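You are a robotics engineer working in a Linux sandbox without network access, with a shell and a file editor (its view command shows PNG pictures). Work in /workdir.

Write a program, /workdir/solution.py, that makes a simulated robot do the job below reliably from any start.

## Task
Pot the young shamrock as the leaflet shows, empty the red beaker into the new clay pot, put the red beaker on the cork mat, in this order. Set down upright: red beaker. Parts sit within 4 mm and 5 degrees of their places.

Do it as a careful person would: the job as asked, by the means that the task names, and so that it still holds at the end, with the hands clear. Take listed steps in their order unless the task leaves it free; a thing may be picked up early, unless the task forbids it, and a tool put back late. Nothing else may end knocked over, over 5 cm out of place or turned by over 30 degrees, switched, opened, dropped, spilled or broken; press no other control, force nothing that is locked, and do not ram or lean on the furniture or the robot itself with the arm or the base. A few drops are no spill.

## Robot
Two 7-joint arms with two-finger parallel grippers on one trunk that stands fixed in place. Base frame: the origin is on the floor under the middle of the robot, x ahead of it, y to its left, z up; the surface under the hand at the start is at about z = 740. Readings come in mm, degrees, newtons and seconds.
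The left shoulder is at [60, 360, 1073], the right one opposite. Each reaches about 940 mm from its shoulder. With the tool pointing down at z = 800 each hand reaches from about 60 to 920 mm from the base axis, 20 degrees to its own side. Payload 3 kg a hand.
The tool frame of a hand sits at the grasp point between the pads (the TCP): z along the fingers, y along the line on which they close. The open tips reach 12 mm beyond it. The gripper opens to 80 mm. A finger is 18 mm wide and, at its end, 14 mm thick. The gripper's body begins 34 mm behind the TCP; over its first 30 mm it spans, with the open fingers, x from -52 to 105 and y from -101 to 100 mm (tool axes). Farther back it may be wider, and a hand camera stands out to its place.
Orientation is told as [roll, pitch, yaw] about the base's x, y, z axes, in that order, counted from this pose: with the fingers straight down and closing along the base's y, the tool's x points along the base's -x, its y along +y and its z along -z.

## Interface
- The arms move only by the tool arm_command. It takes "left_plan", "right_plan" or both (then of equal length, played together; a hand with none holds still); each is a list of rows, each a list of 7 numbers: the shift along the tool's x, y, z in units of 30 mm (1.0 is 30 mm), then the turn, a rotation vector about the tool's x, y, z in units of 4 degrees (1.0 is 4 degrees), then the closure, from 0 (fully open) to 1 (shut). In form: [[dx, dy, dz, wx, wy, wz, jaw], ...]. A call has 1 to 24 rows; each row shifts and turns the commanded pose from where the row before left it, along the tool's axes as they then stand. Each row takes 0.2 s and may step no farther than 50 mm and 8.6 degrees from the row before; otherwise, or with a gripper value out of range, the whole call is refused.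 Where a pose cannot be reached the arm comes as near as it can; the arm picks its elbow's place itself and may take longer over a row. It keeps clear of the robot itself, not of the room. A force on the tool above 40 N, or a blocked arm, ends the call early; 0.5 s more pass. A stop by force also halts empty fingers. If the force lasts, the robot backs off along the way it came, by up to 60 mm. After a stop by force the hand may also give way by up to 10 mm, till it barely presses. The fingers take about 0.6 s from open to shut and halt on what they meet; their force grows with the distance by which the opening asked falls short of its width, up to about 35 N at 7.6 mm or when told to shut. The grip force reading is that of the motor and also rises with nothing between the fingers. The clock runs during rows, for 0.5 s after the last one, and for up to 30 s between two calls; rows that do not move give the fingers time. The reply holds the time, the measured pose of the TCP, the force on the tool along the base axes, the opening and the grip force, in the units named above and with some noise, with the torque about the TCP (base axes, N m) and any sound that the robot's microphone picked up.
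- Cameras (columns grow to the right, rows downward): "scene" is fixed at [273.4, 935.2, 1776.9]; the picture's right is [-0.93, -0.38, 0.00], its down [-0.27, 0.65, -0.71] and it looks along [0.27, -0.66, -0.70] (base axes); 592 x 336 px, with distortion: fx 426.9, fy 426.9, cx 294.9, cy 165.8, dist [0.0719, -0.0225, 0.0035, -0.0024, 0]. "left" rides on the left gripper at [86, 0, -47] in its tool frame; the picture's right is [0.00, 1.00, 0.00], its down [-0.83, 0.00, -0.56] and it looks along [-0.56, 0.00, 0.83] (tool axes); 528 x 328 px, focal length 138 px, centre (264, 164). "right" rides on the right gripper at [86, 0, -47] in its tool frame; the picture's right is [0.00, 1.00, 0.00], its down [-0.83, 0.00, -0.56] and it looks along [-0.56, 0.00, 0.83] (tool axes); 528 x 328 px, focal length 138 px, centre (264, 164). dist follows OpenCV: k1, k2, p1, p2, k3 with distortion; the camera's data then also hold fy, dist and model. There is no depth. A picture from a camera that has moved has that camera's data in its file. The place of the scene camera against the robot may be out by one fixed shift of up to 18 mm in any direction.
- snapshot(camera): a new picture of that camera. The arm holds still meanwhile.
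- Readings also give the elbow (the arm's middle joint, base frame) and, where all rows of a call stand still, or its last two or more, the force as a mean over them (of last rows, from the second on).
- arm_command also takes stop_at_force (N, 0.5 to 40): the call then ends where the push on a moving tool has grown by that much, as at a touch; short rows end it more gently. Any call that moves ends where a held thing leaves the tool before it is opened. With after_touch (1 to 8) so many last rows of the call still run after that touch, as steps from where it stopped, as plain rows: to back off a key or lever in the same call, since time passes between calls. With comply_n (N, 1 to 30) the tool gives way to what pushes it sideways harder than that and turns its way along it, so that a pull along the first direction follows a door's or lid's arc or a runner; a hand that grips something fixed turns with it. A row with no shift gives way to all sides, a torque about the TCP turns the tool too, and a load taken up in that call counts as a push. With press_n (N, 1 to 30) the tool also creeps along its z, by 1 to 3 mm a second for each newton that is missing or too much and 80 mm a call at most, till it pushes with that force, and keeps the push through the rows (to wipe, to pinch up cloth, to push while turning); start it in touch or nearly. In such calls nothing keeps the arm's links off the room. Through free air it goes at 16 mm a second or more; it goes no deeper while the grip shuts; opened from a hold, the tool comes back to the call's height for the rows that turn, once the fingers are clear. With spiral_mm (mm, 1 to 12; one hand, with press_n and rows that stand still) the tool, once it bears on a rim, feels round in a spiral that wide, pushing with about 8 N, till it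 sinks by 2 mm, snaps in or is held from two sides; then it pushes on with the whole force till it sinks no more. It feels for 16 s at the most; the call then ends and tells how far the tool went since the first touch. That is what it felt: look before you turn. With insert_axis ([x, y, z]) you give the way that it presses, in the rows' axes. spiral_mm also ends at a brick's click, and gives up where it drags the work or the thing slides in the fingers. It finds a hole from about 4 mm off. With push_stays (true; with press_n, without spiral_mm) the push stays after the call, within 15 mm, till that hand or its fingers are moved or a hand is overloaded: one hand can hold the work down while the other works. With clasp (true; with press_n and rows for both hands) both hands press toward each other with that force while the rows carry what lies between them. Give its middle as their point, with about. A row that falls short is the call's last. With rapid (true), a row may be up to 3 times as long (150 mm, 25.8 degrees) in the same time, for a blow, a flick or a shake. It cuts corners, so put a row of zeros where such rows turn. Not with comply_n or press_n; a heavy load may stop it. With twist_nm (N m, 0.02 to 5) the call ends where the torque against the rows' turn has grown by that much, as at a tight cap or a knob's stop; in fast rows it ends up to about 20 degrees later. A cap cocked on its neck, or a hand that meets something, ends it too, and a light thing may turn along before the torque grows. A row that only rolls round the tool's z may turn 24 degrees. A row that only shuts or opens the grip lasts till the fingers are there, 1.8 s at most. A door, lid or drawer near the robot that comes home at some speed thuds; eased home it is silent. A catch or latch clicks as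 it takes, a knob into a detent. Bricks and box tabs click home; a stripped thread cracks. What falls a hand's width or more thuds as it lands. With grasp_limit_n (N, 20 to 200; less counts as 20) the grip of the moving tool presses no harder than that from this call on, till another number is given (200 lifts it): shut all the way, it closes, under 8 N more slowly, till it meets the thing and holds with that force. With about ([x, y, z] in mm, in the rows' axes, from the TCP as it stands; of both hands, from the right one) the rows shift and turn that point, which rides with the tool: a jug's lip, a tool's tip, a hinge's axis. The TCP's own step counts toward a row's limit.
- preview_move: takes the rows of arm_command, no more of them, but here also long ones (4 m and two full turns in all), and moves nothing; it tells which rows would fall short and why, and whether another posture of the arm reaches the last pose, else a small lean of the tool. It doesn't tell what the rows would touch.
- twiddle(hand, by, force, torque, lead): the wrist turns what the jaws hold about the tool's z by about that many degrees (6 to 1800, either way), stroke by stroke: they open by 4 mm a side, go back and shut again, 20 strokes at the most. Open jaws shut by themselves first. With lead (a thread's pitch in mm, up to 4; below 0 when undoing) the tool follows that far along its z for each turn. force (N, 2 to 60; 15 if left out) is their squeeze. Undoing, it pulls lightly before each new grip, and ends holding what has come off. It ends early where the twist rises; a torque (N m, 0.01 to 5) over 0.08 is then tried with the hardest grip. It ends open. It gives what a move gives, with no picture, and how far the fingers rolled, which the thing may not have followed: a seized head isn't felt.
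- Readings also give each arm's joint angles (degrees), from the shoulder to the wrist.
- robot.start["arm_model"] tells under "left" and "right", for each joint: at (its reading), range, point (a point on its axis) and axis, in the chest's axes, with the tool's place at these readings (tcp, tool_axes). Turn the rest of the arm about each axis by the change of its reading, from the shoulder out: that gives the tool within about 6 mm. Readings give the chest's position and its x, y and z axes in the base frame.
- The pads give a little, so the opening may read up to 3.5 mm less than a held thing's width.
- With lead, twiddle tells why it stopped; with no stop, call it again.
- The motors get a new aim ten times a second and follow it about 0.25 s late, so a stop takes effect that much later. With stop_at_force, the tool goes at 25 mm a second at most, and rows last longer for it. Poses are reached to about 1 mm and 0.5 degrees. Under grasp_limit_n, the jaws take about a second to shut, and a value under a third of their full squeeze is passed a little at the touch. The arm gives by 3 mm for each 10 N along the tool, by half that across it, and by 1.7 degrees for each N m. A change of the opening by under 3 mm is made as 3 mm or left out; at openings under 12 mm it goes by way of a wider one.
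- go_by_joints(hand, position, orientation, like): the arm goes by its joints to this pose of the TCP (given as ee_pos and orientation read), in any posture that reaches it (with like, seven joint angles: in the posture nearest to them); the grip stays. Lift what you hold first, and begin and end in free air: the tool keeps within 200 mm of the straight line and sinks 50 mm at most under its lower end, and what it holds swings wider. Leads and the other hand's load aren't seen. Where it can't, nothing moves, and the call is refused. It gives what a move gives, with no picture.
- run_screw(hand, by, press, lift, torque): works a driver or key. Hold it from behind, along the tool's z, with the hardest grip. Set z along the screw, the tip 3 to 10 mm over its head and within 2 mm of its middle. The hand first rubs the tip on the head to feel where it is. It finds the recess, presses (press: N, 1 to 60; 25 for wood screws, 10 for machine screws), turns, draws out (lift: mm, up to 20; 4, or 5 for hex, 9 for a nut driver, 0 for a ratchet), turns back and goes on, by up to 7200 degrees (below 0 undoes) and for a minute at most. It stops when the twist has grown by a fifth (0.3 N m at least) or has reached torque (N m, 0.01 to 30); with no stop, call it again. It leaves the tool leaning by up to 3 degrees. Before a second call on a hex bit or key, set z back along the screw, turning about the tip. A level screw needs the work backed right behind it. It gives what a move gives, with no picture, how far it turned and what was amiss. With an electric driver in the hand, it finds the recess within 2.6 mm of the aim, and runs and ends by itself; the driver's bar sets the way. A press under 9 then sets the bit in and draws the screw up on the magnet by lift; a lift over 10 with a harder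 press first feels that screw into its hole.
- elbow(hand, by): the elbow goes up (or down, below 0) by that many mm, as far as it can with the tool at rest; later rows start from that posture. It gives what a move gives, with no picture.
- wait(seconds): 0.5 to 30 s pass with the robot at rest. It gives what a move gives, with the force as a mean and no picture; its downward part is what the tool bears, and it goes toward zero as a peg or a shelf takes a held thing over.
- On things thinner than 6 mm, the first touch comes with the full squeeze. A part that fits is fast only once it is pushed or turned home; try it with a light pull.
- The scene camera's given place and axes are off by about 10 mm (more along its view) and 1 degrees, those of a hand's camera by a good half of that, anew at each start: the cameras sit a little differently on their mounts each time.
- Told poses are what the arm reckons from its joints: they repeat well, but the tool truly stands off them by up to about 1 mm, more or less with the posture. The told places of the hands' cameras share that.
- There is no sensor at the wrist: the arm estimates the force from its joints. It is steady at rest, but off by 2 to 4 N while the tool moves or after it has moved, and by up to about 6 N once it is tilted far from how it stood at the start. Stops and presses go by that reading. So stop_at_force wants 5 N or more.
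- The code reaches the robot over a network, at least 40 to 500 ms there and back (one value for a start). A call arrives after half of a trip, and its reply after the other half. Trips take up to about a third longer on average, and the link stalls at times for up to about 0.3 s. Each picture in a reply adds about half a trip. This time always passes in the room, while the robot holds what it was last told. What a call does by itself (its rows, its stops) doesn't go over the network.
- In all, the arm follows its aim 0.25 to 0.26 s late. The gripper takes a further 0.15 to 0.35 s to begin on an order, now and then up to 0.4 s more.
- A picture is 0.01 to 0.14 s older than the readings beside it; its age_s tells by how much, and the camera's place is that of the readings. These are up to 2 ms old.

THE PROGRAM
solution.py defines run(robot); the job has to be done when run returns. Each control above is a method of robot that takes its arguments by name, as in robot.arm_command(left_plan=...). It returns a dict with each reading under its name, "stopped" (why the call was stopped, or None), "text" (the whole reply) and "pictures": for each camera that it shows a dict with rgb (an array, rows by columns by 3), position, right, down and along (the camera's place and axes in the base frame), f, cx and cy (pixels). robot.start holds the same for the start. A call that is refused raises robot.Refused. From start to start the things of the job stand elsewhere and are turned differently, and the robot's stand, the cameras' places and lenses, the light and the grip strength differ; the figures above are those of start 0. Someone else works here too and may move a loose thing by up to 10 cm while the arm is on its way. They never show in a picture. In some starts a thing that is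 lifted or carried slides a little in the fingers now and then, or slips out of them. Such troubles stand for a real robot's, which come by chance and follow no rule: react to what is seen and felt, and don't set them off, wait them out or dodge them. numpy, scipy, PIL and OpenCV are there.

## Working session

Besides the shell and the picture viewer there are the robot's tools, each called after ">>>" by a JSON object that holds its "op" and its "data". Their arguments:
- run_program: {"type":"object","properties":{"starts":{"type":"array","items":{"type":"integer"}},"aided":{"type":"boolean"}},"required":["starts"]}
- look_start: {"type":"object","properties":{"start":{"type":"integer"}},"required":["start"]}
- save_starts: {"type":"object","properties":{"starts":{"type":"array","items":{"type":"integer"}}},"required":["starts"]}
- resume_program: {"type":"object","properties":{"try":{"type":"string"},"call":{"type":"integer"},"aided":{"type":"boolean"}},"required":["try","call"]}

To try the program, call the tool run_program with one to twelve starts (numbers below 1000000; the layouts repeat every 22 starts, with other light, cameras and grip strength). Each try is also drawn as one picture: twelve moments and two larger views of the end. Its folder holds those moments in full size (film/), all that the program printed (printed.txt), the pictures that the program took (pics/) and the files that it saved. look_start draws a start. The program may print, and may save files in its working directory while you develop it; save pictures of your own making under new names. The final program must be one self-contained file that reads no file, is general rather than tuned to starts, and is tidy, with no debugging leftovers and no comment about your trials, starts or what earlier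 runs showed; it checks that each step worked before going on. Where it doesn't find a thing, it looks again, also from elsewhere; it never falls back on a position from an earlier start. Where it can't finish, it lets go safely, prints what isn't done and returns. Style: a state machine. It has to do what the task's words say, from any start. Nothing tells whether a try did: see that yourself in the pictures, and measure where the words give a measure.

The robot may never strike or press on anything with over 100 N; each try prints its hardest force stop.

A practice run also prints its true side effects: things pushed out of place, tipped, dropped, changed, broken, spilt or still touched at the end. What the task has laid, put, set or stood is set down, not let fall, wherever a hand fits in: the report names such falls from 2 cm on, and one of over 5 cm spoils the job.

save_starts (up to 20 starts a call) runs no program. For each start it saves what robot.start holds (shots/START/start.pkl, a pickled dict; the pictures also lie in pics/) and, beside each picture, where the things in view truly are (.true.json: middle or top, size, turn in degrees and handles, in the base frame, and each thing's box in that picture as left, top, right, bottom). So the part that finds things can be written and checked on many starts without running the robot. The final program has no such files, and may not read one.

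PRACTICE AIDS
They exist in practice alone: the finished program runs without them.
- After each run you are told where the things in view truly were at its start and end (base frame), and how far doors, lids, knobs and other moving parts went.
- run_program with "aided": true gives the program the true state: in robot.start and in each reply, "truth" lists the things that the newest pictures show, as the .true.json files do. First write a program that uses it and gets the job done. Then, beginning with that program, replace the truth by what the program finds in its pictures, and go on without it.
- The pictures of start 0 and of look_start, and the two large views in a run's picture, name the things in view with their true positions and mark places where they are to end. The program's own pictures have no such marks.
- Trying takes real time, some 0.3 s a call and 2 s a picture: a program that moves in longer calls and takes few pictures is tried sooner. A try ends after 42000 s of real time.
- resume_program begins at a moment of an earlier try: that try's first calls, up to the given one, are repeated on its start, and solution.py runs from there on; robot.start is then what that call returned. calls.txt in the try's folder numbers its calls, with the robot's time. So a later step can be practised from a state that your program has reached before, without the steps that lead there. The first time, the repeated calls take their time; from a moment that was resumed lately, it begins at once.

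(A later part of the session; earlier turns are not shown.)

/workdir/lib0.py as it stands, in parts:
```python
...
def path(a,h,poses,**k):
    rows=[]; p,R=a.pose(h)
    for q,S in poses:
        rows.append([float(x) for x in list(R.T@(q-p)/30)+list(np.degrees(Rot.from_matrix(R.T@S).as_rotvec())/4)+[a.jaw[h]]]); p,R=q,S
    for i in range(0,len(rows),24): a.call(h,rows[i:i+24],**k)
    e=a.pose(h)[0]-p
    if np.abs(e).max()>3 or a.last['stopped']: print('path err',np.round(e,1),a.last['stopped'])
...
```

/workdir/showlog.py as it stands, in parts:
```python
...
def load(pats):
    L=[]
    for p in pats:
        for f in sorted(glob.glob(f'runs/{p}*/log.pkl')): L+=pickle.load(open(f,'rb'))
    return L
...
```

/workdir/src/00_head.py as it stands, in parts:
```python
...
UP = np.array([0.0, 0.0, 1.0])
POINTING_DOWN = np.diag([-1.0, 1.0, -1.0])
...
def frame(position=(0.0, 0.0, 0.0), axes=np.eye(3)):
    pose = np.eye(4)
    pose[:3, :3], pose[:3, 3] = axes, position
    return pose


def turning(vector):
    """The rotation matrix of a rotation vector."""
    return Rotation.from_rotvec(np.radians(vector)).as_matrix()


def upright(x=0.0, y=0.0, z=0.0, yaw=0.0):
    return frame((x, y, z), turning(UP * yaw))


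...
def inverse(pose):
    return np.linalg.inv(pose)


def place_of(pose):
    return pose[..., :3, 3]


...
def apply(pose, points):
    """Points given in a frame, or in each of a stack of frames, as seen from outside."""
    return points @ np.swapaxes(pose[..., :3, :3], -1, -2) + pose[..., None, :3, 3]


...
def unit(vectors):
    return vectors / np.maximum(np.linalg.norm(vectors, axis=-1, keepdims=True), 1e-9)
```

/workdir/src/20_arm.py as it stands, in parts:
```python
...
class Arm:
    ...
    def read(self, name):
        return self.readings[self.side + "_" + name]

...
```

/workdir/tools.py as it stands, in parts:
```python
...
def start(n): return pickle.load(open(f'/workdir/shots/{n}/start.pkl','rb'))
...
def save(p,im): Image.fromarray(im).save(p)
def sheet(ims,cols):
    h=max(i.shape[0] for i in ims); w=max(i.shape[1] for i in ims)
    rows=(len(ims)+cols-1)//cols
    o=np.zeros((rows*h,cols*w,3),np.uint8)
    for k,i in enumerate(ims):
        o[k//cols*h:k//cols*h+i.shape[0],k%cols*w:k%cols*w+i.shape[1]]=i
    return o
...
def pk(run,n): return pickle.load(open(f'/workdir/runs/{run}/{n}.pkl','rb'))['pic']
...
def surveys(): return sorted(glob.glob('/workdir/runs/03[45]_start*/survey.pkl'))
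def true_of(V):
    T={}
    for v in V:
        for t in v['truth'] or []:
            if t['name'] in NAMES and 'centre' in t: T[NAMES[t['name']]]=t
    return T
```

View /workdir/tmp/a.png

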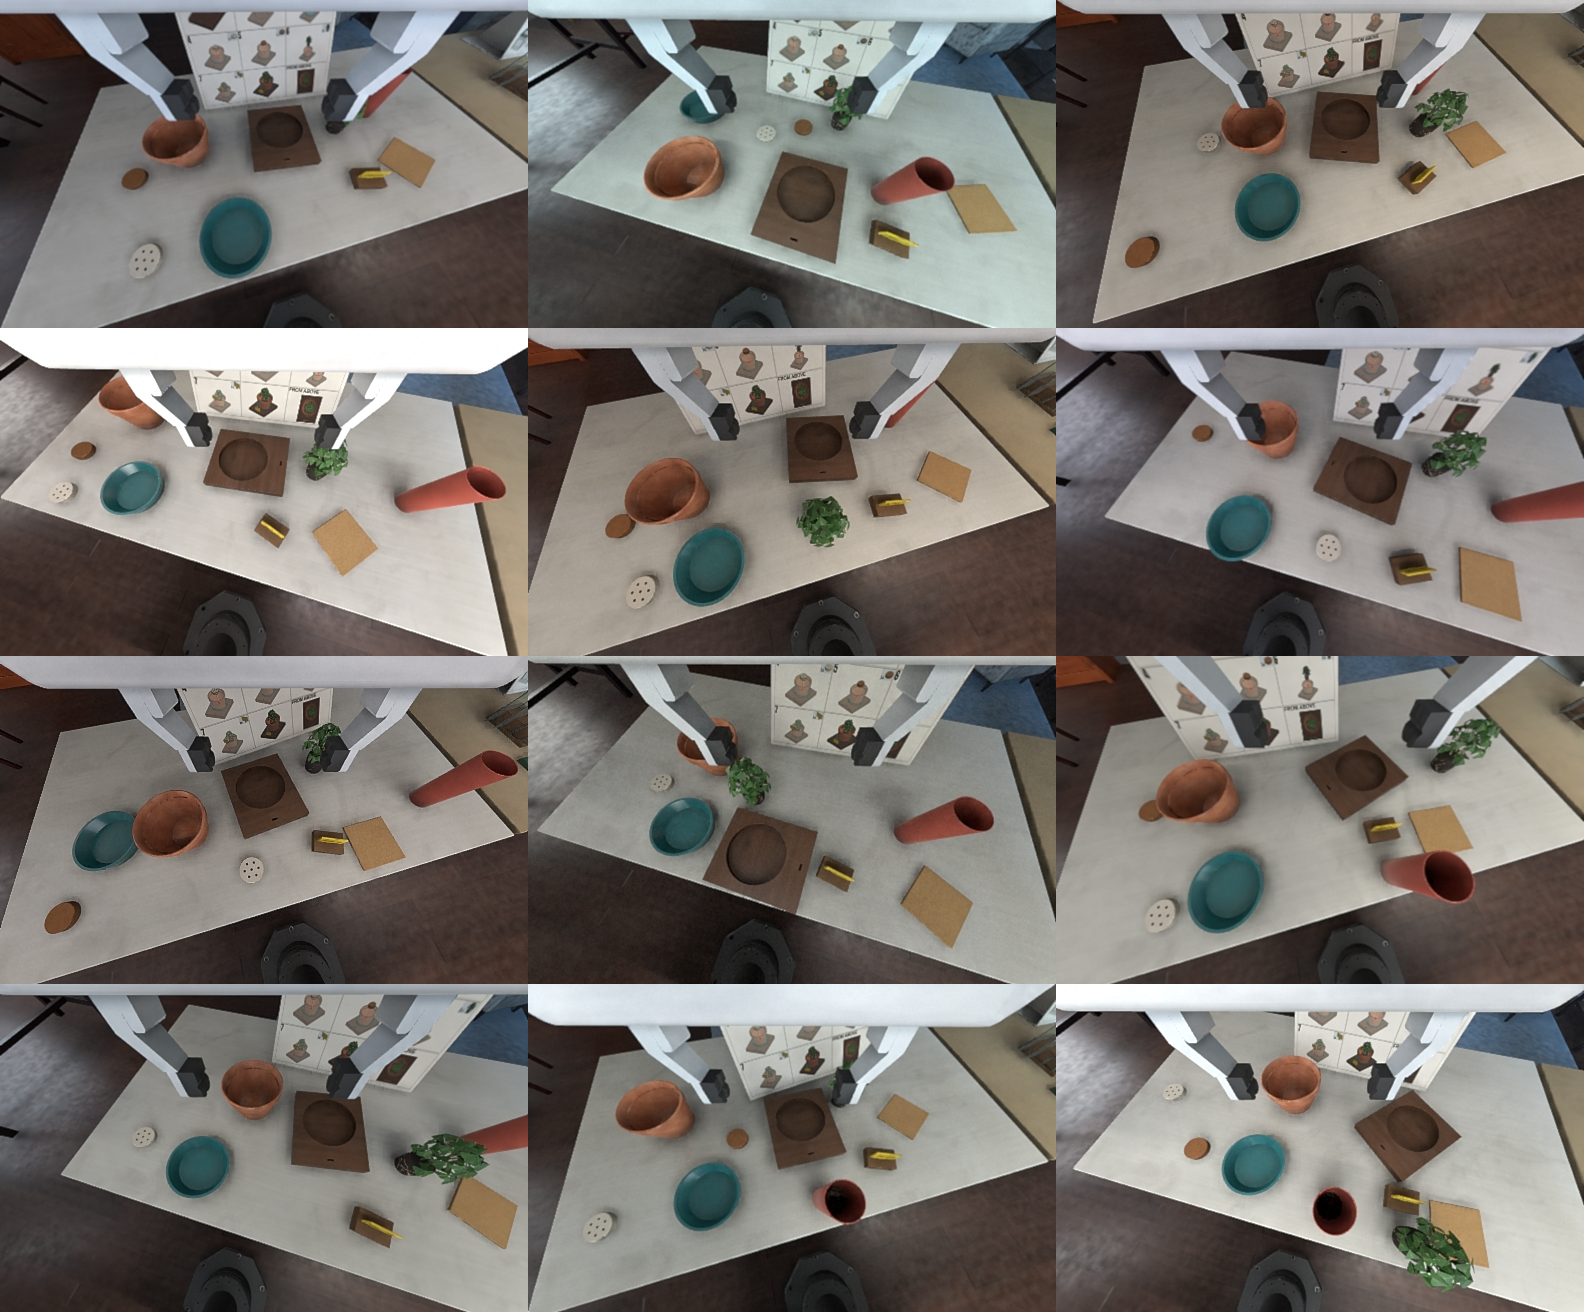

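```bash
cd /workdir; python3 -c "
exec(open('src/00_head.py').read())
from tools import *
S=[pickle.load(open(f,'rb')) for f in surveys()]
for V in S:
  for v in (V[0],V[5]):
    p=v['pic']; C=inverse(v['pose'])@frame(p['position'],np.c_[p['right'],p['down'],p['along']])
    print(place_of(C).round(1),C[:3,2].round(3),C[:3,0].round(3),p['f'],p['cx'],p['cy'],p['rgb'].shape[:2],'dist' in p,end=' || ')
  print()
F=[]
for n in range(26):
    s=start(n)
    for h in ('left','right'):
        p=s['pictures'][h]; P=frame(s[h+'_ee_pos'],Rotation.from_euler('xyz',s[h+'_orientation'],degrees=True).as_matrix()@POINTING_DOWN); C=inverse(P)@frame(p['position'],np.c_[p['right'],p['down'],p['along']])
        F.append([*place_of(C),np.degrees(np.arcsin(-C[0,2])),np.degrees(np.arcsin(C[1,2])),np.degrees(np.arcsin(C[0,0])),p['f']])
F=np.array(F); print(F.min(0).round(1),F.max(0).round(1),F.mean(0).round(1),F.std(0).round(1)); print(F[8:10].round(1))
"
```

```text
[ 86.5   0.8 -46.5] [-0.562  0.002  0.827] [ 0.002  1.    -0.001] 138.4 264.0 164.0 (328, 528) False || [ 85.9   1.1 -48.4] [-0.563  0.     0.826] [0.001 1.    0.001] 138.4 264.0 164.0 (328, 528) False || 
[ 84.6  -1.2 -45.5] [-0.56  -0.     0.829] [0. 1. 0.] 138.4 264.0 164.0 (328, 528) False || [ 86.1  -1.1 -48.6] [-0.561 -0.001  0.828] [-0.  1.  0.] 138.4 264.0 164.0 (328, 528) False || 
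[ 84.6   0.3 -47. ] [-0.561  0.001  0.828] [ 0.001  1.    -0.   ] 138.4 264.0 164.0 (328, 528) False || [ 85.    0.4 -48.4] [-0.561  0.     0.828] [ 0.     1.    -0.001] 138.4 264.0 164.0 (328, 528) False || 
[ 84.6  -0.9 -46.4] [-0.563  0.001  0.826] [-0.     1.    -0.001] 138.4 264.0 164.0 (328, 528) False || [ 85.4  -1.1 -48.8] [-0.56   0.001  0.828] [ 0.001  1.    -0.   ] 138.4 264.0 164.0 (328, 528) False || 
[ 84.9   0.1 -46.7] [-0.563 -0.001  0.827] [-0.     1.     0.001] 138.4 264.0 164.0 (328, 528) False || [ 85.4  -0.3 -48.1] [-0.562 -0.002  0.827] [-0.001  1.     0.002] 138.4 264.0 164.0 (328, 528) False || 
[ 86.1  -2.  -46. ] [-0.562 -0.     0.827] [-0.002  1.    -0.001] 138.4 264.0 164.0 (328, 528) False || [ 86.8  -0.2 -47.8] [-0.563  0.001  0.827] [ 0.     1.    -0.001] 138.4 264.0 164.0 (328, 528) False || 
[ 85.6   0.8 -46.7] [-0.563  0.001  0.826] [ 0.001  1.    -0.   ] 138.4 264.0 164.0 (328, 528) False || [ 85.5   0.3 -48.1] [-0.562  0.001  0.827] [ 0.001  1.    -0.001] 138.4 264.0 164.0 (328, 528) False || 
[ 84.    1.  -46.3] [-0.56  -0.001  0.828] [0.001 1.    0.002] 138.4 264.0 164.0 (328, 528) False || [ 85.   -0.1 -48.2] [-0.562 -0.001  0.827] [0.002 1.    0.003] 138.4 264.0 164.0 (328, 528) False || 
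[ 85.3   0.9 -46.5] [-0.564  0.002  0.826] [ 0.     1.    -0.002] 138.4 264.0 164.0 (328, 528) False || [ 86.    0.5 -47.9] [-0.563  0.     0.826] [-0.001  1.    -0.001] 138.4 264.0 164.0 (328, 528) False || 
[ 87.1   0.5 -46. ] [-0.563 -0.001  0.826] [-0.002  1.    -0.   ] 138.4 264.0 164.0 (328, 528) False || [ 86.2   1.2 -48.4] [-0.564 -0.001  0.826] [-0.002  1.     0.   ] 138.4 264.0 164.0 (328, 528) False || 
[ 86.7   1.1 -46.5] [-0.564 -0.002  0.826] [0.001 1.    0.003] 138.4 264.0 164.0 (328, 528) False || [ 85.9   1.1 -48.9] [-0.563 -0.002  0.827] [-0.     1.     0.002] 138.4 264.0 164.0 (328, 528) False || 
[ 86.8  -0.3 -46.3] [-0.562 -0.001  0.827] [0.    1.    0.002] 138.4 264.0 164.0 (328, 528) False || [ 87.    1.2 -48.2] [-0.563 -0.001  0.826] [-0.     1.     0.002] 138.4 264.0 164.0 (328, 528) False || 
[ 8.450e+01 -1.600e+00 -4.870e+01  3.410e+01 -1.000e-01 -1.000e-01
  1.384e+02] [ 8.700e+01  1.500e+00 -4.580e+01  3.430e+01  1.000e-01  2.000e-01
  1.384e+02] [ 85.8  -0.  -47.3  34.2  -0.    0.  138.4] [0.7 0.9 1.1 0.1 0.1 0.1 0. ]
[[ 8.640e+01  8.000e-01 -4.620e+01  3.410e+01 -0.000e+00 -0.000e+00
   1.384e+02]
 [ 8.590e+01  7.000e-01 -4.820e+01  3.410e+01 -1.000e-01 -1.000e-01
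   1.384e+02]]
```

```bash
cd /workdir; ls runs/007_start4/*.pkl | xargs -n1 basename | tr '\n' ' '; python3 -c "
from tools import *
L=[('007_start4',n) for n in ['saucer_over','saucer_down','pot_over','drai_held','drai_down','coir_held','coir_down','coir_top']]+[('026_start4',n) for n in ['pre','up','low','free']]+[('027_start4',n) for n in ['pre','up','over']]
save('tmp/a.png',sheet([np.ascontiguousarray(pk(r,n)['rgb'][::-1,::-1]) for r,n in L],3))"
```

```text
coir_down.pkl coir_end.pkl coir_held.pkl coir_top.pkl drai_down.pkl drai_end.pkl drai_held.pkl drai_top.pkl plant783.pkl plant795.pkl plant810.pkl plant825.pkl plant840.pkl plant880.pkl plant_down.pkl plant_end.pkl plant_held.pkl pot_down.pkl pot_end.pkl pot_held.pkl pot_over.pkl saucer_down.pkl saucer_end.pkl saucer_held.pkl saucer_over.pkl 
```

View /workdir/tmp/a.png

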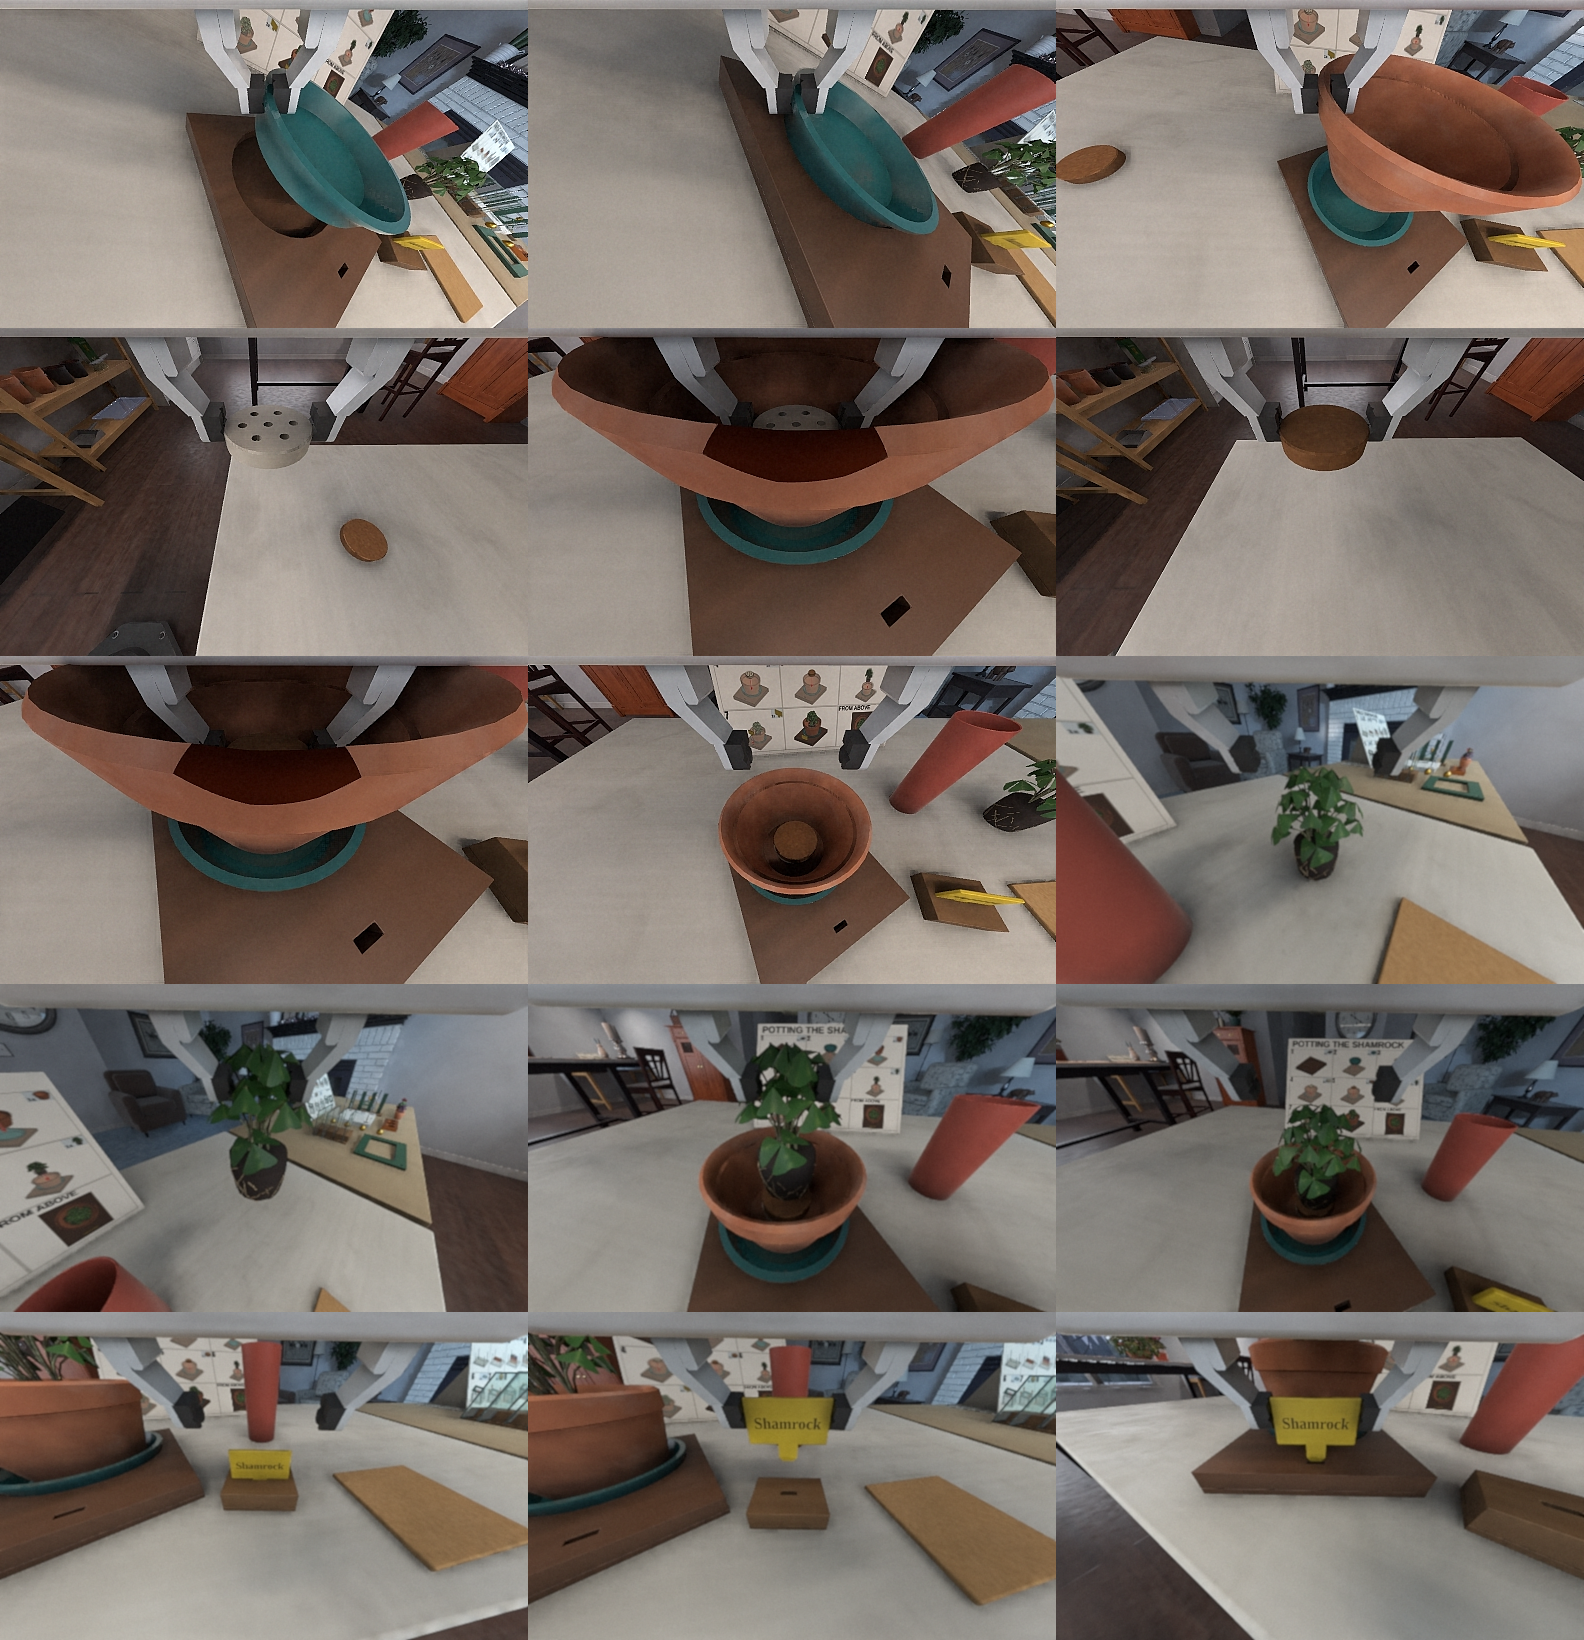

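```bash
cd /workdir; cat > src/10_shapes.py <<'E'
# ------------------------------------------------------------------------------------------------------ things

def ring(radius, z, count=64):
    angles = np.linspace(0, 2 * np.pi, count, endpoint=False)
    return np.column_stack([radius * np.cos(angles), radius * np.sin(angles), np.full(count, float(z))])


def corners(box):
    """The corners of a box that is given by its spans along x, y and z."""
    return np.array(list(product(*box)), float)


def lattice(box, spacing):
    """Points all over the faces of a box."""
    points = np.array(list(product(*(np.linspace(a, b, int(np.ceil(abs(b - a) / spacing)) + 1) for a, b in box))))
    return points[np.isclose(points[:, :, None], np.array(box)).any(axis=(1, 2))]


class Turned:
    """A round solid, given by its half section (radius, z); each hull lists the circles of a convex part of it."""
    SCALE, SIZE, FLOOR = 2, 400, 200

    def __init__(self, section, *hulls):
        section = np.array(section, float)
        solid = np.zeros((self.SIZE * self.SCALE,) * 2, np.uint8)
        cv2.fillPoly(solid, [np.rint((section + (0, self.FLOOR)) * self.SCALE).astype(np.int32)], 1)
        outside, inside = (cv2.distanceTransform(m, cv2.DIST_L2, cv2.DIST_MASK_PRECISE) for m in (1 - solid, solid))
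        self.field = (outside - inside) / self.SCALE
        self.hulls = [np.vstack([ring(*circle) for circle in hull]) for hull in hulls or [section]]
        self.skin = np.vstack([ring(r, z, int(r / 2) + 1) for r, z in section])
        self.radius, self.height = section.max(axis=0)

    def distance(self, points):
        cells = np.stack([points[..., 2] + self.FLOOR, np.hypot(points[..., 0], points[..., 1])]) * self.SCALE
        rows, columns = np.clip(np.rint(cells).astype(int), 0, len(self.field) - 1)
        return self.field[rows, columns]


class Boxes:
    """A solid made of boxes, which may all lean by one angle about x."""

    def __init__(self, *boxes, lean=0.0):
        self.boxes, self.axes = np.array(boxes, float), turning((lean, 0.0, 0.0))
        self.hulls = [corners(box) @ self.axes.T for box in boxes]
        self.skin = np.vstack([lattice(box, 14) for box in boxes]) @ self.axes.T
        self.radius, self.height = np.hypot(*self.skin.T[:2]).max(), self.skin[:, 2].max()

    def distance(self, points):
        beyond = np.abs((points @ self.axes)[..., None, :] - self.boxes.mean(axis=2)) - np.ptp(self.boxes, axis=2) / 2
        return (np.linalg.norm(np.maximum(beyond, 0), axis=-1) + np.minimum(beyond.max(axis=-1), 0)).min(axis=-1)


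SHAPES = {
    "stand": Boxes(((-88, 88), (-104, 104), (0, 21))),
    "saucer": Turned([(0, 0), (59, 0), (71.6, 26.4), (65.8, 26.4), (54.7, 4.5), (0, 4.5)]),
    "pot": Turned([(0, 0), (46.3, 0), (56, 34), (65.5, 68.7), (68.7, 68.7), (70.5, 86), (64.5, 86), (42.2, 7), (0, 7)],
                  [(46.3, 0), (65.5, 68.7)], [(68.7, 68.7), (70.5, 86)]),
    "drainage disc": Turned([(0, 0), (28, 0), (28, 12), (0, 12)]),
    "coir disc": Turned([(0, 0), (28, 0), (28, 13), (0, 13)]),
    "shamrock": Turned([(0, 0), (22, 0), (27.5, 46), (48, 62), (48, 80), (42, 90), (29, 110), (16, 121), (0, 128)],
                       [(22, 0), (27.5, 46)]),
    "label": Boxes(((-28, 28), (-2, 2), (14, 44)), ((-7, 7), (-2, 2), (0, 14))),
    "block": Boxes(((-34, 34), (-25, 25), (0, 21))),
    "beaker": Turned([(0, 0), (25, 0), (26, 35), (27, 70), (28, 105), (29, 140), (27, 140), (23, 4), (0, 4)]),
    "mat": Boxes(((-55, 55), (-55, 55), (0, 5.6))),
    "leaflet": Boxes(((-210, 210), (0, 4), (0, 326)), lean=-35.6),
}

E
cat > /tmp/v0.py <<'E'
exec(open('/workdir/src/00_head.py').read()); exec(open('/workdir/src/10_shapes.py').read())
import sys; sys.path.insert(0,'/workdir')
from tools import *
KEY={'drain':'drainage disc','coir':'coir disc','plant':'shamrock'}
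def true_poses(T):
    W={}
    for k,t in T.items():
        P=upright(t['centre'][0],t['centre'][1],t['foot_top_z'][0],t['yaw'])
        if k=='leaflet': P=P@frame((0,-96.5,0))
        W[KEY.get(k,k)]=P
    return W
class View:
    def __init__(s,p):
        s.rgb=p['rgb'].astype(np.float32); s.told=frame(p['position'],np.c_[p['right'],p['down'],p['along']]); s.f=p['f']; s.c=np.array([p['cx'],p['cy']])-.5
    def camera(s,m): return s.told@frame(m[:3],turning(m[3:]))
    def project(s,X,m):
        C=s.camera(m); c=(X-C[:3,3])@C[:3,:3]; return c[...,:2]/np.maximum(c[...,2:],1e-3)*s.f+s.c
def outline(v,m,shape,pose,spacing=2.5):
    out=[]; hulls=[]
    for H in shape.hulls:
        u=v.project(apply(pose,H),m).astype(np.float32)
        if np.abs(u).max()>3000: return np.zeros((0,3)),np.zeros((0,2)),np.zeros((0,2))
        k=cv2.convexHull(u,returnPoints=False)[:,0]; k=np.r_[k,k[0]]; d=np.diff(u[k],axis=0); L=np.r_[0,np.cumsum(np.linalg.norm(d,axis=1))]
        s=np.arange(.5,L[-1],spacing); i=np.searchsorted(L,s)-1; t=((s-L[i])/(L[i+1]-L[i]))[:,None]
        X=H[k[i]]*(1-t)+H[k[i+1]]*t; n=unit(d[i][:,::-1]*[1,-1]); out.append((X,v.project(apply(pose,X),m),n)); hulls.append(u[k])
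    res=[]
    for a,(X,u,n) in enumerate(out):
        keep=np.ones(len(X),bool)
        for b,h in enumerate(hulls):
            if a!=b: keep&=np.array([cv2.pointPolygonTest(h,tuple(map(float,p)),False)<0 for p in u+n])
        res.append((X[keep],u[keep],n[keep]))
    return [np.vstack(z) for z in zip(*res)]
def visible(v,m,X,u,W,name):
    c=place_of(v.camera(m)); ray=X[:,None]+unit(c-X)[:,None]*np.arange(2,220,4.)[None,:,None]; ok=(u>6).all(1)&(u[:,0]<521)&(u[:,1]<205)
    for k,P in W.items():
        if k!=name: ok&=SHAPES[k].distance(apply(inverse(P),ray)).min(1)>(1 if k!='shamrock' else 8)
    return ok
def find(v,u,n,reach):
    s=np.arange(-reach-.5,reach+.51,.25); P=u[:,None]+s[None,:,None]*n[:,None]
    f=np.stack([map_coordinates(v.rgb[...,c],[P[...,1],P[...,0]],order=1) for c in range(3)],-1)
    g=np.linalg.norm(f[:,6:]-f[:,:-6],axis=-1); k=g[:,1:-1].argmax(1)+1; i=np.arange(len(k)); a,b,c=g[i,k-1],g[i,k],g[i,k+1]
    return s[k+3]+.25*np.clip(.5*(a-c)/np.minimum(a-2*b+c,-1e-6),-1,1),(b>10)&(b>=a)&(b>=c)
def calib(V,W,names=('stand','saucer','pot','mat','beaker','coir disc')):
    vs=[View(v['pic']) for v in V]; x=np.zeros(12+3*len(names))
    pose=lambda y,i:W[names[i]]@upright(y[12+3*i],y[13+3*i],0,y[14+3*i])
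    for reach in (8,6,4,3,2,1.5):
        E=[]
        for j,v in enumerate(vs):
            o=6*(j//5); m=x[o:o+6]
            for i,k in enumerate(names):
                X,u,n=outline(v,m,SHAPES[k],pose(x,i))
                if len(X)==0: continue
                ok=visible(v,m,apply(pose(x,i),X),u,W,k); X,u,n=X[ok],u[ok],n[ok]
                if len(X)==0: continue
                s,ok=find(v,u,n,reach); E.append((v,o,i,X[ok],(u+s[:,None]*n)[ok],n[ok]))
        def res(y): return np.concatenate([((v.project(apply(pose(y,i),X),y[o:o+6])-u)*n).sum(1) for v,o,i,X,u,n in E]+[y*.02])
        r=least_squares(res,x,loss='cauchy',f_scale=reach/5,max_nfev=6); x=r.x
    return x,np.median(np.abs(r.fun)),E,pose
if __name__=='__main__':
    out={}
    for f in surveys():
        V=pickle.load(open(f,'rb')); W=true_poses(true_of(V)); x,e,E,pose=calib(V,W)
        print(f[14:-11],x[:12].round(1),round(e,2),x[12:].reshape(-1,3)[:,:2].round(1).tolist(),flush=True)
        for i,k in enumerate(('stand','saucer','pot','mat','beaker','coir disc')): W[k]=pose(x,i)
        out[f]=(x[:12],W)
    pickle.dump(out,open('/workdir/tmp/cal.pkl','wb'))
E
export OMP_NUM_THREADS=1; time python3 /tmp/v0.py 2>&1 | tr -d '\n' | sed 's/03[45]_/\n&/g; s/  */ /g'
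```

```text
034_start1 [-4.1 6.5 7.7 -0.4 0.6 -0.3 2.8 0.4 6.7 0. -0.3 -0.1] 0.2 [[-1.5, -0.0], [0.6, -0.9], [-1.2, -0.5], [1.0, -0.4], [-0.5, 0.2], [1.3, 0.6]]
034_start8 [-1.8 -5.7 -0.3 -0. -0.2 -0.5 1.2 -2.8 -0.2 -0.2 -0.5 -0.1] 0.26 [[1.2, -0.8], [1.9, -0.8], [0.2, 1.7], [1.1, -0.7], [0.9, -0.5], [1.7, 0.7]]
035_start110 [ 1.7 -4.6 -4. 0.5 -0.1 0.1 3.6 -0.8 -11. -0.2 -0.2 0. ] 0.19 [[-1.1, 0.0], [-0.0, 0.5], [-0.5, -0.1], [1.8, -0.8], [0.6, 1.0], [0.8, -0.2]]
035_start112 [-2. -1.8 8.9 -0.2 -0.7 -0.4 -0.5 1.4 -7.5 0.3 -0.1 -0.6] 0.23 [[1.2, -1.1], [0.2, -1.1], [-1.9, 0.2], [1.1, 0.1], [-0.6, -0.1], [2.1, 0.7]]
035_start115 [ 1.6 -2. -2.3 -0.2 0.2 0.6 0.1 -0. -5.3 -0.6 -0.2 -0.1] 0.19 [[0.8, 1.2], [0.2, 0.6], [-1.3, 0.4], [1.6, -0.8], [-1.6, -0.3], [0.4, 0.9]]
035_start116 [ 5.4 6.6 -1.6 0.2 -0.4 -0.6 -0.6 -5.2 -2.6 -0.2 0.3 -0.1] 0.22 [[0.6, 1.0], [-1.5, -0.0], [-0.5, -1.9], [-0.2, -0.6], [-0.5, 1.3], [1.4, 0.2]]
035_start117 [ 2.8 -1.7 -6.6 -0.2 -0.1 0. 0.8 -4.9 -6.9 0.1 -0.5 0.3] 0.18 [[-0.8, 1.0], [0.3, -0.6], [0.3, -0.9], [-0.4, -1.3], [0.0, 0.5], [-0.6, -0.1]]
035_start119 [-6.4 0.2 -9.2 0.7 1. 0.8 0.1 -2.7 1.8 0.3 0.3 -0.4] 0.2 [[0.2, 0.4], [-0.7, 0.7], [0.6, 0.8], [-0.7, 1.0], [1.2, 0.2], [1.8, 0.7]]
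035_start120 [ 7.4 -7.3 14.4 -0.2 0.6 -0.3 4.8 7.2 -3.6 0. -0.2 0.1] 0.25 [[-1.9, -0.6], [-1.1, -0.7], [1.1, -2.4], [-0.1, 0.3], [-1.9, -0.2], [0.3, 1.5]]
035_start123 [ 2.2 4.5 -2.4 0.2 0.2 -0.1 0.4 -0.6 4.5 0.2 0.8 -0.8] 0.18 [[-1.2, 0.2], [-1.2, 0.0], [-0.9, 1.2], [-0.5, 0.3], [0.2, -1.5], [0.2, 2.1]]
035_start127 [-9.7 0.9 -8.8 -0.2 0.1 -0.2 -0.1 4.7 -4.7 -0.6 -0.5 -0.1] 0.23 [[-1.0, -0.4], [-0.7, 1.0], [0.8, 1.4], [-0.7, -1.5], [-0.7, -0.3], [-0.2, 0.4]]
035_start128 [ 2.2 -0.9 4.2 -0.2 0.9 0.2 -4.5 -1.4 -2.3 -0.1 -0.4 0.2] 0.21 [[0.9, 0.9], [0.8, -0.0], [0.1, 1.1], [0.8, -0.1], [0.6, -1.5], [-0.5, 0.9]]
real	0m39.391s
user	0m38.615s
sys	0m0.382s
```

```bash
cd /workdir; cat > /tmp/v1.py <<'E'
__name__='x'; exec(open('/tmp/v0.py').read())
C=pickle.load(open('/workdir/tmp/cal.pkl','rb'))
names=('stand','saucer','pot','mat','beaker','coir disc','block','shamrock','label','drainage disc','leaflet')
rows={k:[] for k in names}; cols={k:[] for k in names}
for f in surveys():
    V=pickle.load(open(f,'rb')); W=true_poses(true_of(V)); x,W2=C[f]; W.update({k:W2[k] for k in names[:6]})
    for j,vv in enumerate(V):
        v=View(vv['pic']); m=x[6*(j//5):][:6]
        # table colour
        G=np.array([(a,b,740) for a in range(540,900,10) for b in range(-500,500,10)],float); u=v.project(G,m); ok=visible(v,m,G+[0,0,1.5],u,W,'')
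        white=np.median(v.rgb[u[ok,1].round().astype(int),u[ok,0].round().astype(int)],0)
        for k in names:
            X,u,n=outline(v,m,SHAPES[k],W[k])
            if len(X)==0: continue
            ok=visible(v,m,apply(W[k],X),u,W,k); X,u,n=X[ok],u[ok],n[ok]
            if len(X)<8: continue
            q=u-n*(2 if k!='label' else 1.2); cols[k].append(v.rgb[q[:,1].round().astype(int),q[:,0].round().astype(int)]/white)
            s,ok=find(v,u,n,2 if k!='leaflet' else 4)
            if isinstance(SHAPES[k],Turned): D=[unit(X*[1,1,0]),X*0+UP]
            else: D=[np.sign(X)*[1,0,0]*(np.abs(X[:,:1])>np.abs(SHAPES[k].skin[:,0]).max()-.1),np.sign(X)*[0,1,0]*(np.abs(X[:,1:2])>np.abs(SHAPES[k].skin[:,1]).max()-.1),X*0+UP]
            J=np.array([((v.project(apply(W[k],X+d),m)-u)*n).sum(1) for d in D]).T
            rows[k].append(np.c_[X[:,2],s,J][ok])
for k in names:
    R=np.vstack(rows[k]); zs=sorted(set(np.concatenate(SHAPES[k].hulls)[:,2].round(1)))
    for z in zs:
        r=R[np.abs(R[:,0]-z)<.5]
        if len(r)>50:
            A=np.c_[r[:,2:],np.ones(len(r))]; p=least_squares(lambda p:np.r_[A@p-r[:,1],p*.5,p[-1]*10],np.zeros(A.shape[1]),loss='cauchy',f_scale=.3)
            print(k,z,len(r),p.x.round(2),np.median(np.abs(p.fun)).round(2))
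for k in names:
    c=np.vstack(cols[k])+.02; F=np.c_[np.log(c[:,0]/c[:,1]),np.log(c[:,2]/c[:,1]),np.log(c.mean(1))]
    print(k,np.percentile(F,[10,50,90],axis=0).T.round(2).tolist())
E
export OMP_NUM_THREADS=1; time python3 /tmp/v1.py
```

```text
stand 0.0 3579 [-0.44 -0.4   0.89  0.1 ] 0.16
stand 21.0 6336 [ 0.26  0.34 -0.15 -0.21] 0.14
saucer 0.0 553 [5.07 1.67 0.01] 0.18
saucer 26.4 5895 [ 0.22  0.28 -0.18] 0.18
pot 0.0 1155 [ 1.23  1.92 -0.13] 0.19
pot 68.7 871 [-0.28 -0.91  0.01] 0.26
pot 86.0 1837 [ 0.15  0.05 -0.14] 0.29
mat 0.0 1995 [-0.39 -0.51  1.33  0.28] 0.2
mat 5.6 3485 [ 0.35  0.28 -0.32 -0.16] 0.17
beaker 0.0 858 [1.28 2.2  0.  ] 0.24
beaker 140.0 1219 [ 0.06  0.2  -0.11] 0.26
coir disc 0.0 910 [-0.04  1.42 -0.02] 0.19
coir disc 13.0 964 [ 0.35 -0.55 -0.29] 0.18
block 0.0 1790 [ 0.38  0.44  0.82 -0.35] 0.28
block 21.0 1746 [-0.77 -1.09 -0.5   0.35] 0.29
shamrock 0.0 693 [ 0.68  1.67 -0.01] 0.24
shamrock 46.0 892 [ 0.83 -0.31 -0.69] 0.6
label 14.0 661 [ 0.09  1.13  0.41 -0.6 ] 0.38
label 44.0 948 [-1.02 -1.08 -1.35  0.7 ] 0.38
drainage disc 0.0 798 [-0.85  0.73 -0.01] 0.44
drainage disc 12.0 1189 [ 1.33  0.72 -1.05] 0.48
leaflet -2.3 517 [-4.23 -0.    8.57  0.88] 0.22
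leaflet 0.0 909 [-2.51 -0.    4.21 -0.  ] 0.28
stand [[0.18, 0.24, 0.29], [-0.2, -0.15, -0.1], [-1.17, -0.9, -0.62]]
saucer [[-0.65, -0.5, -0.25], [0.04, 0.06, 0.08], [-0.82, -0.57, -0.28]]
pot [[0.31, 0.38, 0.44], [-0.27, -0.2, -0.15], [-0.87, -0.42, -0.19]]
mat [[0.17, 0.2, 0.22], [-0.33, -0.29, -0.23], [-0.42, -0.24, -0.14]]
beaker [[0.34, 0.57, 0.85], [-0.17, -0.09, -0.04], [-1.31, -0.66, -0.3]]
coir disc [[0.28, 0.33, 0.37], [-0.37, -0.32, -0.25], [-1.02, -0.7, -0.54]]
block [[0.16, 0.22, 0.27], [-0.33, -0.24, -0.16], [-1.15, -0.84, -0.52]]
shamrock [[-0.4, -0.14, 0.11], [-0.54, -0.26, -0.01], [-1.65, -1.11, -0.63]]
label [[0.09, 0.13, 0.18], [-0.95, -0.72, -0.44], [-0.76, -0.14, 0.1]]
drainage disc [[0.01, 0.03, 0.04], [-0.06, -0.04, -0.02], [-0.44, 0.07, 0.18]]
leaflet [[-0.01, -0.0, 0.01], [-0.01, 0.01, 0.02], [-0.06, 0.16, 0.31]]
real	0m30.021s
user	0m28.695s
sys	0m1.176s
```

```bash
cd /workdir; cat > /tmp/v2.py <<'E'
__name__='x'; exec(open('/tmp/v0.py').read())
C=pickle.load(open('/workdir/tmp/cal.pkl','rb'))
names=('stand','saucer','pot','mat','beaker','coir disc','block','shamrock','label','drainage disc','leaflet')
cols={k:[] for k in names+('table','leaf')}; holes=[]; lab=[]
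for f in surveys():
    V=pickle.load(open(f,'rb')); W=true_poses(true_of(V)); x,W2=C[f]; W.update({k:W2[k] for k in names[:6]}); ws=[]
    for j,vv in enumerate(V):
        v=View(vv['pic']); m=x[6*(j//5):][:6]
        G=np.array([(a,b,740) for a in range(540,900,10) for b in range(-500,500,10)],float); u=v.project(G,m); ok=visible(v,m,G+[0,0,1.5],u,W,'')
        tb=v.rgb[u[ok,1].round().astype(int),u[ok,0].round().astype(int)]; white=np.median(tb,0); ws.append(white)
        M={}
        for k in names+('leaf',):
            M[k]=np.zeros((328,528),np.uint8)
            for H in (SHAPES[k].hulls if k!='leaf' else [np.vstack([ring(40,65),ring(20,110)])]):
                u=v.project(apply(W[k if k!='leaf' else 'shamrock'],H),m)
                if np.abs(u).max()<3000: cv2.fillConvexPoly(M[k],cv2.convexHull(u.round().astype(np.int32)),1)
        rgb=cv2.GaussianBlur(v.rgb,(0,0),.6)/white
        for k in M:
            a=cv2.erode(M[k],np.ones((3,3)) if k in('label','block','shamrock') else np.ones((5,5)))>0; a[200:]=0
            for o in M:
                if o!=k and (k,o) not in (('label','block'),('leaf','shamrock')): a&=cv2.dilate(M[o],np.ones((5,5) if o!='leaf' else (11,11)))==0
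            if a.sum()>5: cols[k].append(rgb[a][::3])
        cols['table'].append(tb/white)
        D=W['drainage disc']; g=np.array([(a,b,12) for a in np.arange(-32,32,.5) for b in np.arange(-32,32,.5)]); u=v.project(apply(D,g),m)
        if np.linalg.norm(place_of(D)-place_of(v.told))<380 and (u>0).all() and u[:,1].max()<200 and u[:,0].max()<527: holes.append(map_coordinates(rgb.mean(2),[u[:,1],u[:,0]],order=1).reshape(128,128))
        D=W['label']; c=apply(inverse(D),place_of(v.told)[None])[0]
        if abs(c[1])>.3*np.linalg.norm(c):
            g=np.array([(a,2*np.sign(c[1]),b) for b in np.arange(46,12,-.5) for a in np.arange(-32,32,.5)]); u=v.project(apply(D,g),m)
            if (u>0).all() and u[:,1].max()<200 and u[:,0].max()<527: lab.append((np.sign(c[1]),np.linalg.norm(c),map_coordinates(rgb[...,0],[u[:,1],u[:,0]],order=1).reshape(68,128)))
    print(np.round(ws)[[0,1,3,4,5,6,8,9]].astype(int).tolist())
for k in cols:
    c=np.vstack(cols[k])+.02; a,b=np.log(c[:,0]/c[:,1]),np.log(c[:,1]/c[:,2]); F=np.c_[(np.degrees(np.arctan2(b,a))+90)%360-90,np.hypot(a,b),np.log(c.mean(1))]
    print(k,len(c),np.percentile(F,[3,15,50,85,97],axis=0).T.round(2).tolist())
g=lambda a:np.repeat(np.clip(a*180,0,255).astype(np.uint8)[...,None],3,2)
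save('/workdir/tmp/a.png',sheet([g(h) for h in holes[:16]]+[g(l[2]) for s in (-1,1) for l in sorted([l for l in lab if l[0]==s],key=lambda l:l[1])[:8]],8))
E
export OMP_NUM_THREADS=1; time python3 /tmp/v2.py
```

```text
[[137, 136, 133], [144, 142, 140], [141, 140, 138], [130, 129, 129], [165, 163, 156], [181, 178, 171], [178, 177, 169], [170, 169, 163]]
[[153, 150, 138], [162, 159, 147], [144, 141, 129], [156, 153, 141], [134, 145, 139], [148, 161, 156], [135, 145, 140], [153, 162, 156]]
[[143, 137, 127], [142, 136, 128], [142, 136, 127], [158, 152, 142], [150, 151, 147], [155, 156, 152], [153, 153, 148], [163, 165, 162]]
[[162, 156, 153], [160, 154, 151], [172, 166, 162], [190, 184, 179], [189, 183, 176], [216, 210, 203], [190, 186, 179], [181, 175, 169]]
[[139, 131, 121], [141, 133, 122], [136, 129, 119], [147, 139, 130], [117, 117, 111], [148, 148, 141], [131, 132, 125], [129, 130, 124]]
[[133, 134, 132], [134, 136, 133], [131, 132, 129], [138, 139, 137], [165, 160, 157], [158, 153, 151], [155, 150, 148], [147, 142, 142]]
[[153, 147, 141], [153, 147, 142], [149, 144, 138], [137, 132, 126], [157, 150, 145], [164, 158, 153], [154, 148, 143], [142, 137, 131]]
[[148, 142, 134], [136, 129, 122], [151, 145, 137], [149, 143, 135], [147, 147, 140], [153, 152, 145], [135, 136, 129], [142, 141, 135]]
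[[154, 151, 144], [162, 158, 150], [166, 163, 155], [156, 154, 147], [170, 166, 154], [193, 190, 177], [203, 199, 185], [172, 169, 157]]
[[155, 154, 149], [145, 145, 141], [151, 150, 146], [138, 137, 133], [153, 151, 145], [168, 167, 159], [149, 148, 141], [155, 154, 147]]
[[147, 148, 141], [139, 139, 133], [140, 141, 133], [140, 141, 134], [129, 128, 123], [147, 146, 140], [135, 135, 129], [132, 132, 127]]
[[160, 164, 159], [174, 179, 174], [168, 171, 166], [159, 163, 159], [193, 191, 182], [181, 180, 173], [173, 171, 163], [177, 175, 168]]
stand 166041 [[19.36, 28.03, 32.97, 36.74, 40.18], [0.17, 0.28, 0.33, 0.37, 0.42], [-1.5, -1.18, -0.92, -0.69, -0.44]]
saucer 95687 [[182.98, 184.31, 185.88, 187.88, 195.06], [0.2, 0.43, 0.57, 0.83, 1.04], [-1.27, -0.97, -0.72, -0.54, -0.18]]
pot 61431 [[24.84, 27.33, 29.88, 32.35, 34.94], [0.39, 0.45, 0.54, 0.65, 0.81], [-1.48, -1.11, -0.71, -0.36, -0.21]]
mat 54873 [[53.14, 54.64, 56.46, 58.23, 59.5], [0.35, 0.37, 0.39, 0.4, 0.41], [-0.33, -0.28, -0.22, -0.16, -0.09]]
beaker 47071 [[4.56, 7.56, 9.79, 12.62, 16.79], [0.36, 0.54, 0.66, 0.95, 1.29], [-2.7, -1.71, -0.68, -0.43, -0.3]]
coir disc 7962 [[41.46, 43.64, 45.42, 46.99, 48.38], [0.42, 0.48, 0.52, 0.54, 0.57], [-1.06, -0.75, -0.63, -0.54, -0.49]]
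block 15345 [[38.75, 43.08, 47.52, 50.55, 53.68], [0.16, 0.27, 0.36, 0.41, 0.44], [-1.33, -1.06, -0.77, -0.56, -0.43]]
shamrock 2881 [[-23.95, 2.52, 33.61, 52.28, 75.51], [0.04, 0.07, 0.1, 0.14, 0.19], [-1.73, -1.48, -1.21, -0.91, -0.68]]
label 4407 [[69.32, 77.79, 81.19, 83.0, 84.25], [0.46, 0.67, 0.9, 1.12, 1.31], [-1.19, -0.79, -0.24, -0.04, 0.07]]
drainage disc 11332 [[34.4, 44.21, 52.84, 62.58, 72.48], [0.03, 0.04, 0.05, 0.06, 0.08], [-0.5, -0.1, 0.07, 0.16, 0.24]]
leaflet 73515 [[-83.15, 18.6, 116.97, 250.5, 265.35], [0.0, 0.01, 0.02, 0.11, 0.32], [-1.04, -0.31, 0.19, 0.29, 0.34]]
table 187277 [[-83.94, -21.4, 89.12, 219.74, 261.18], [0.0, 0.01, 0.01, 0.02, 0.05], [-0.42, -0.14, 0.02, 0.13, 0.23]]
leaf 20150 [[103.87, 122.1, 127.76, 132.65, 139.66], [0.04, 0.23, 0.5, 0.68, 0.82], [-1.6, -1.21, -0.81, -0.46, -0.09]]
real	0m23.974s
user	0m22.759s
sys	0m1.071s
```

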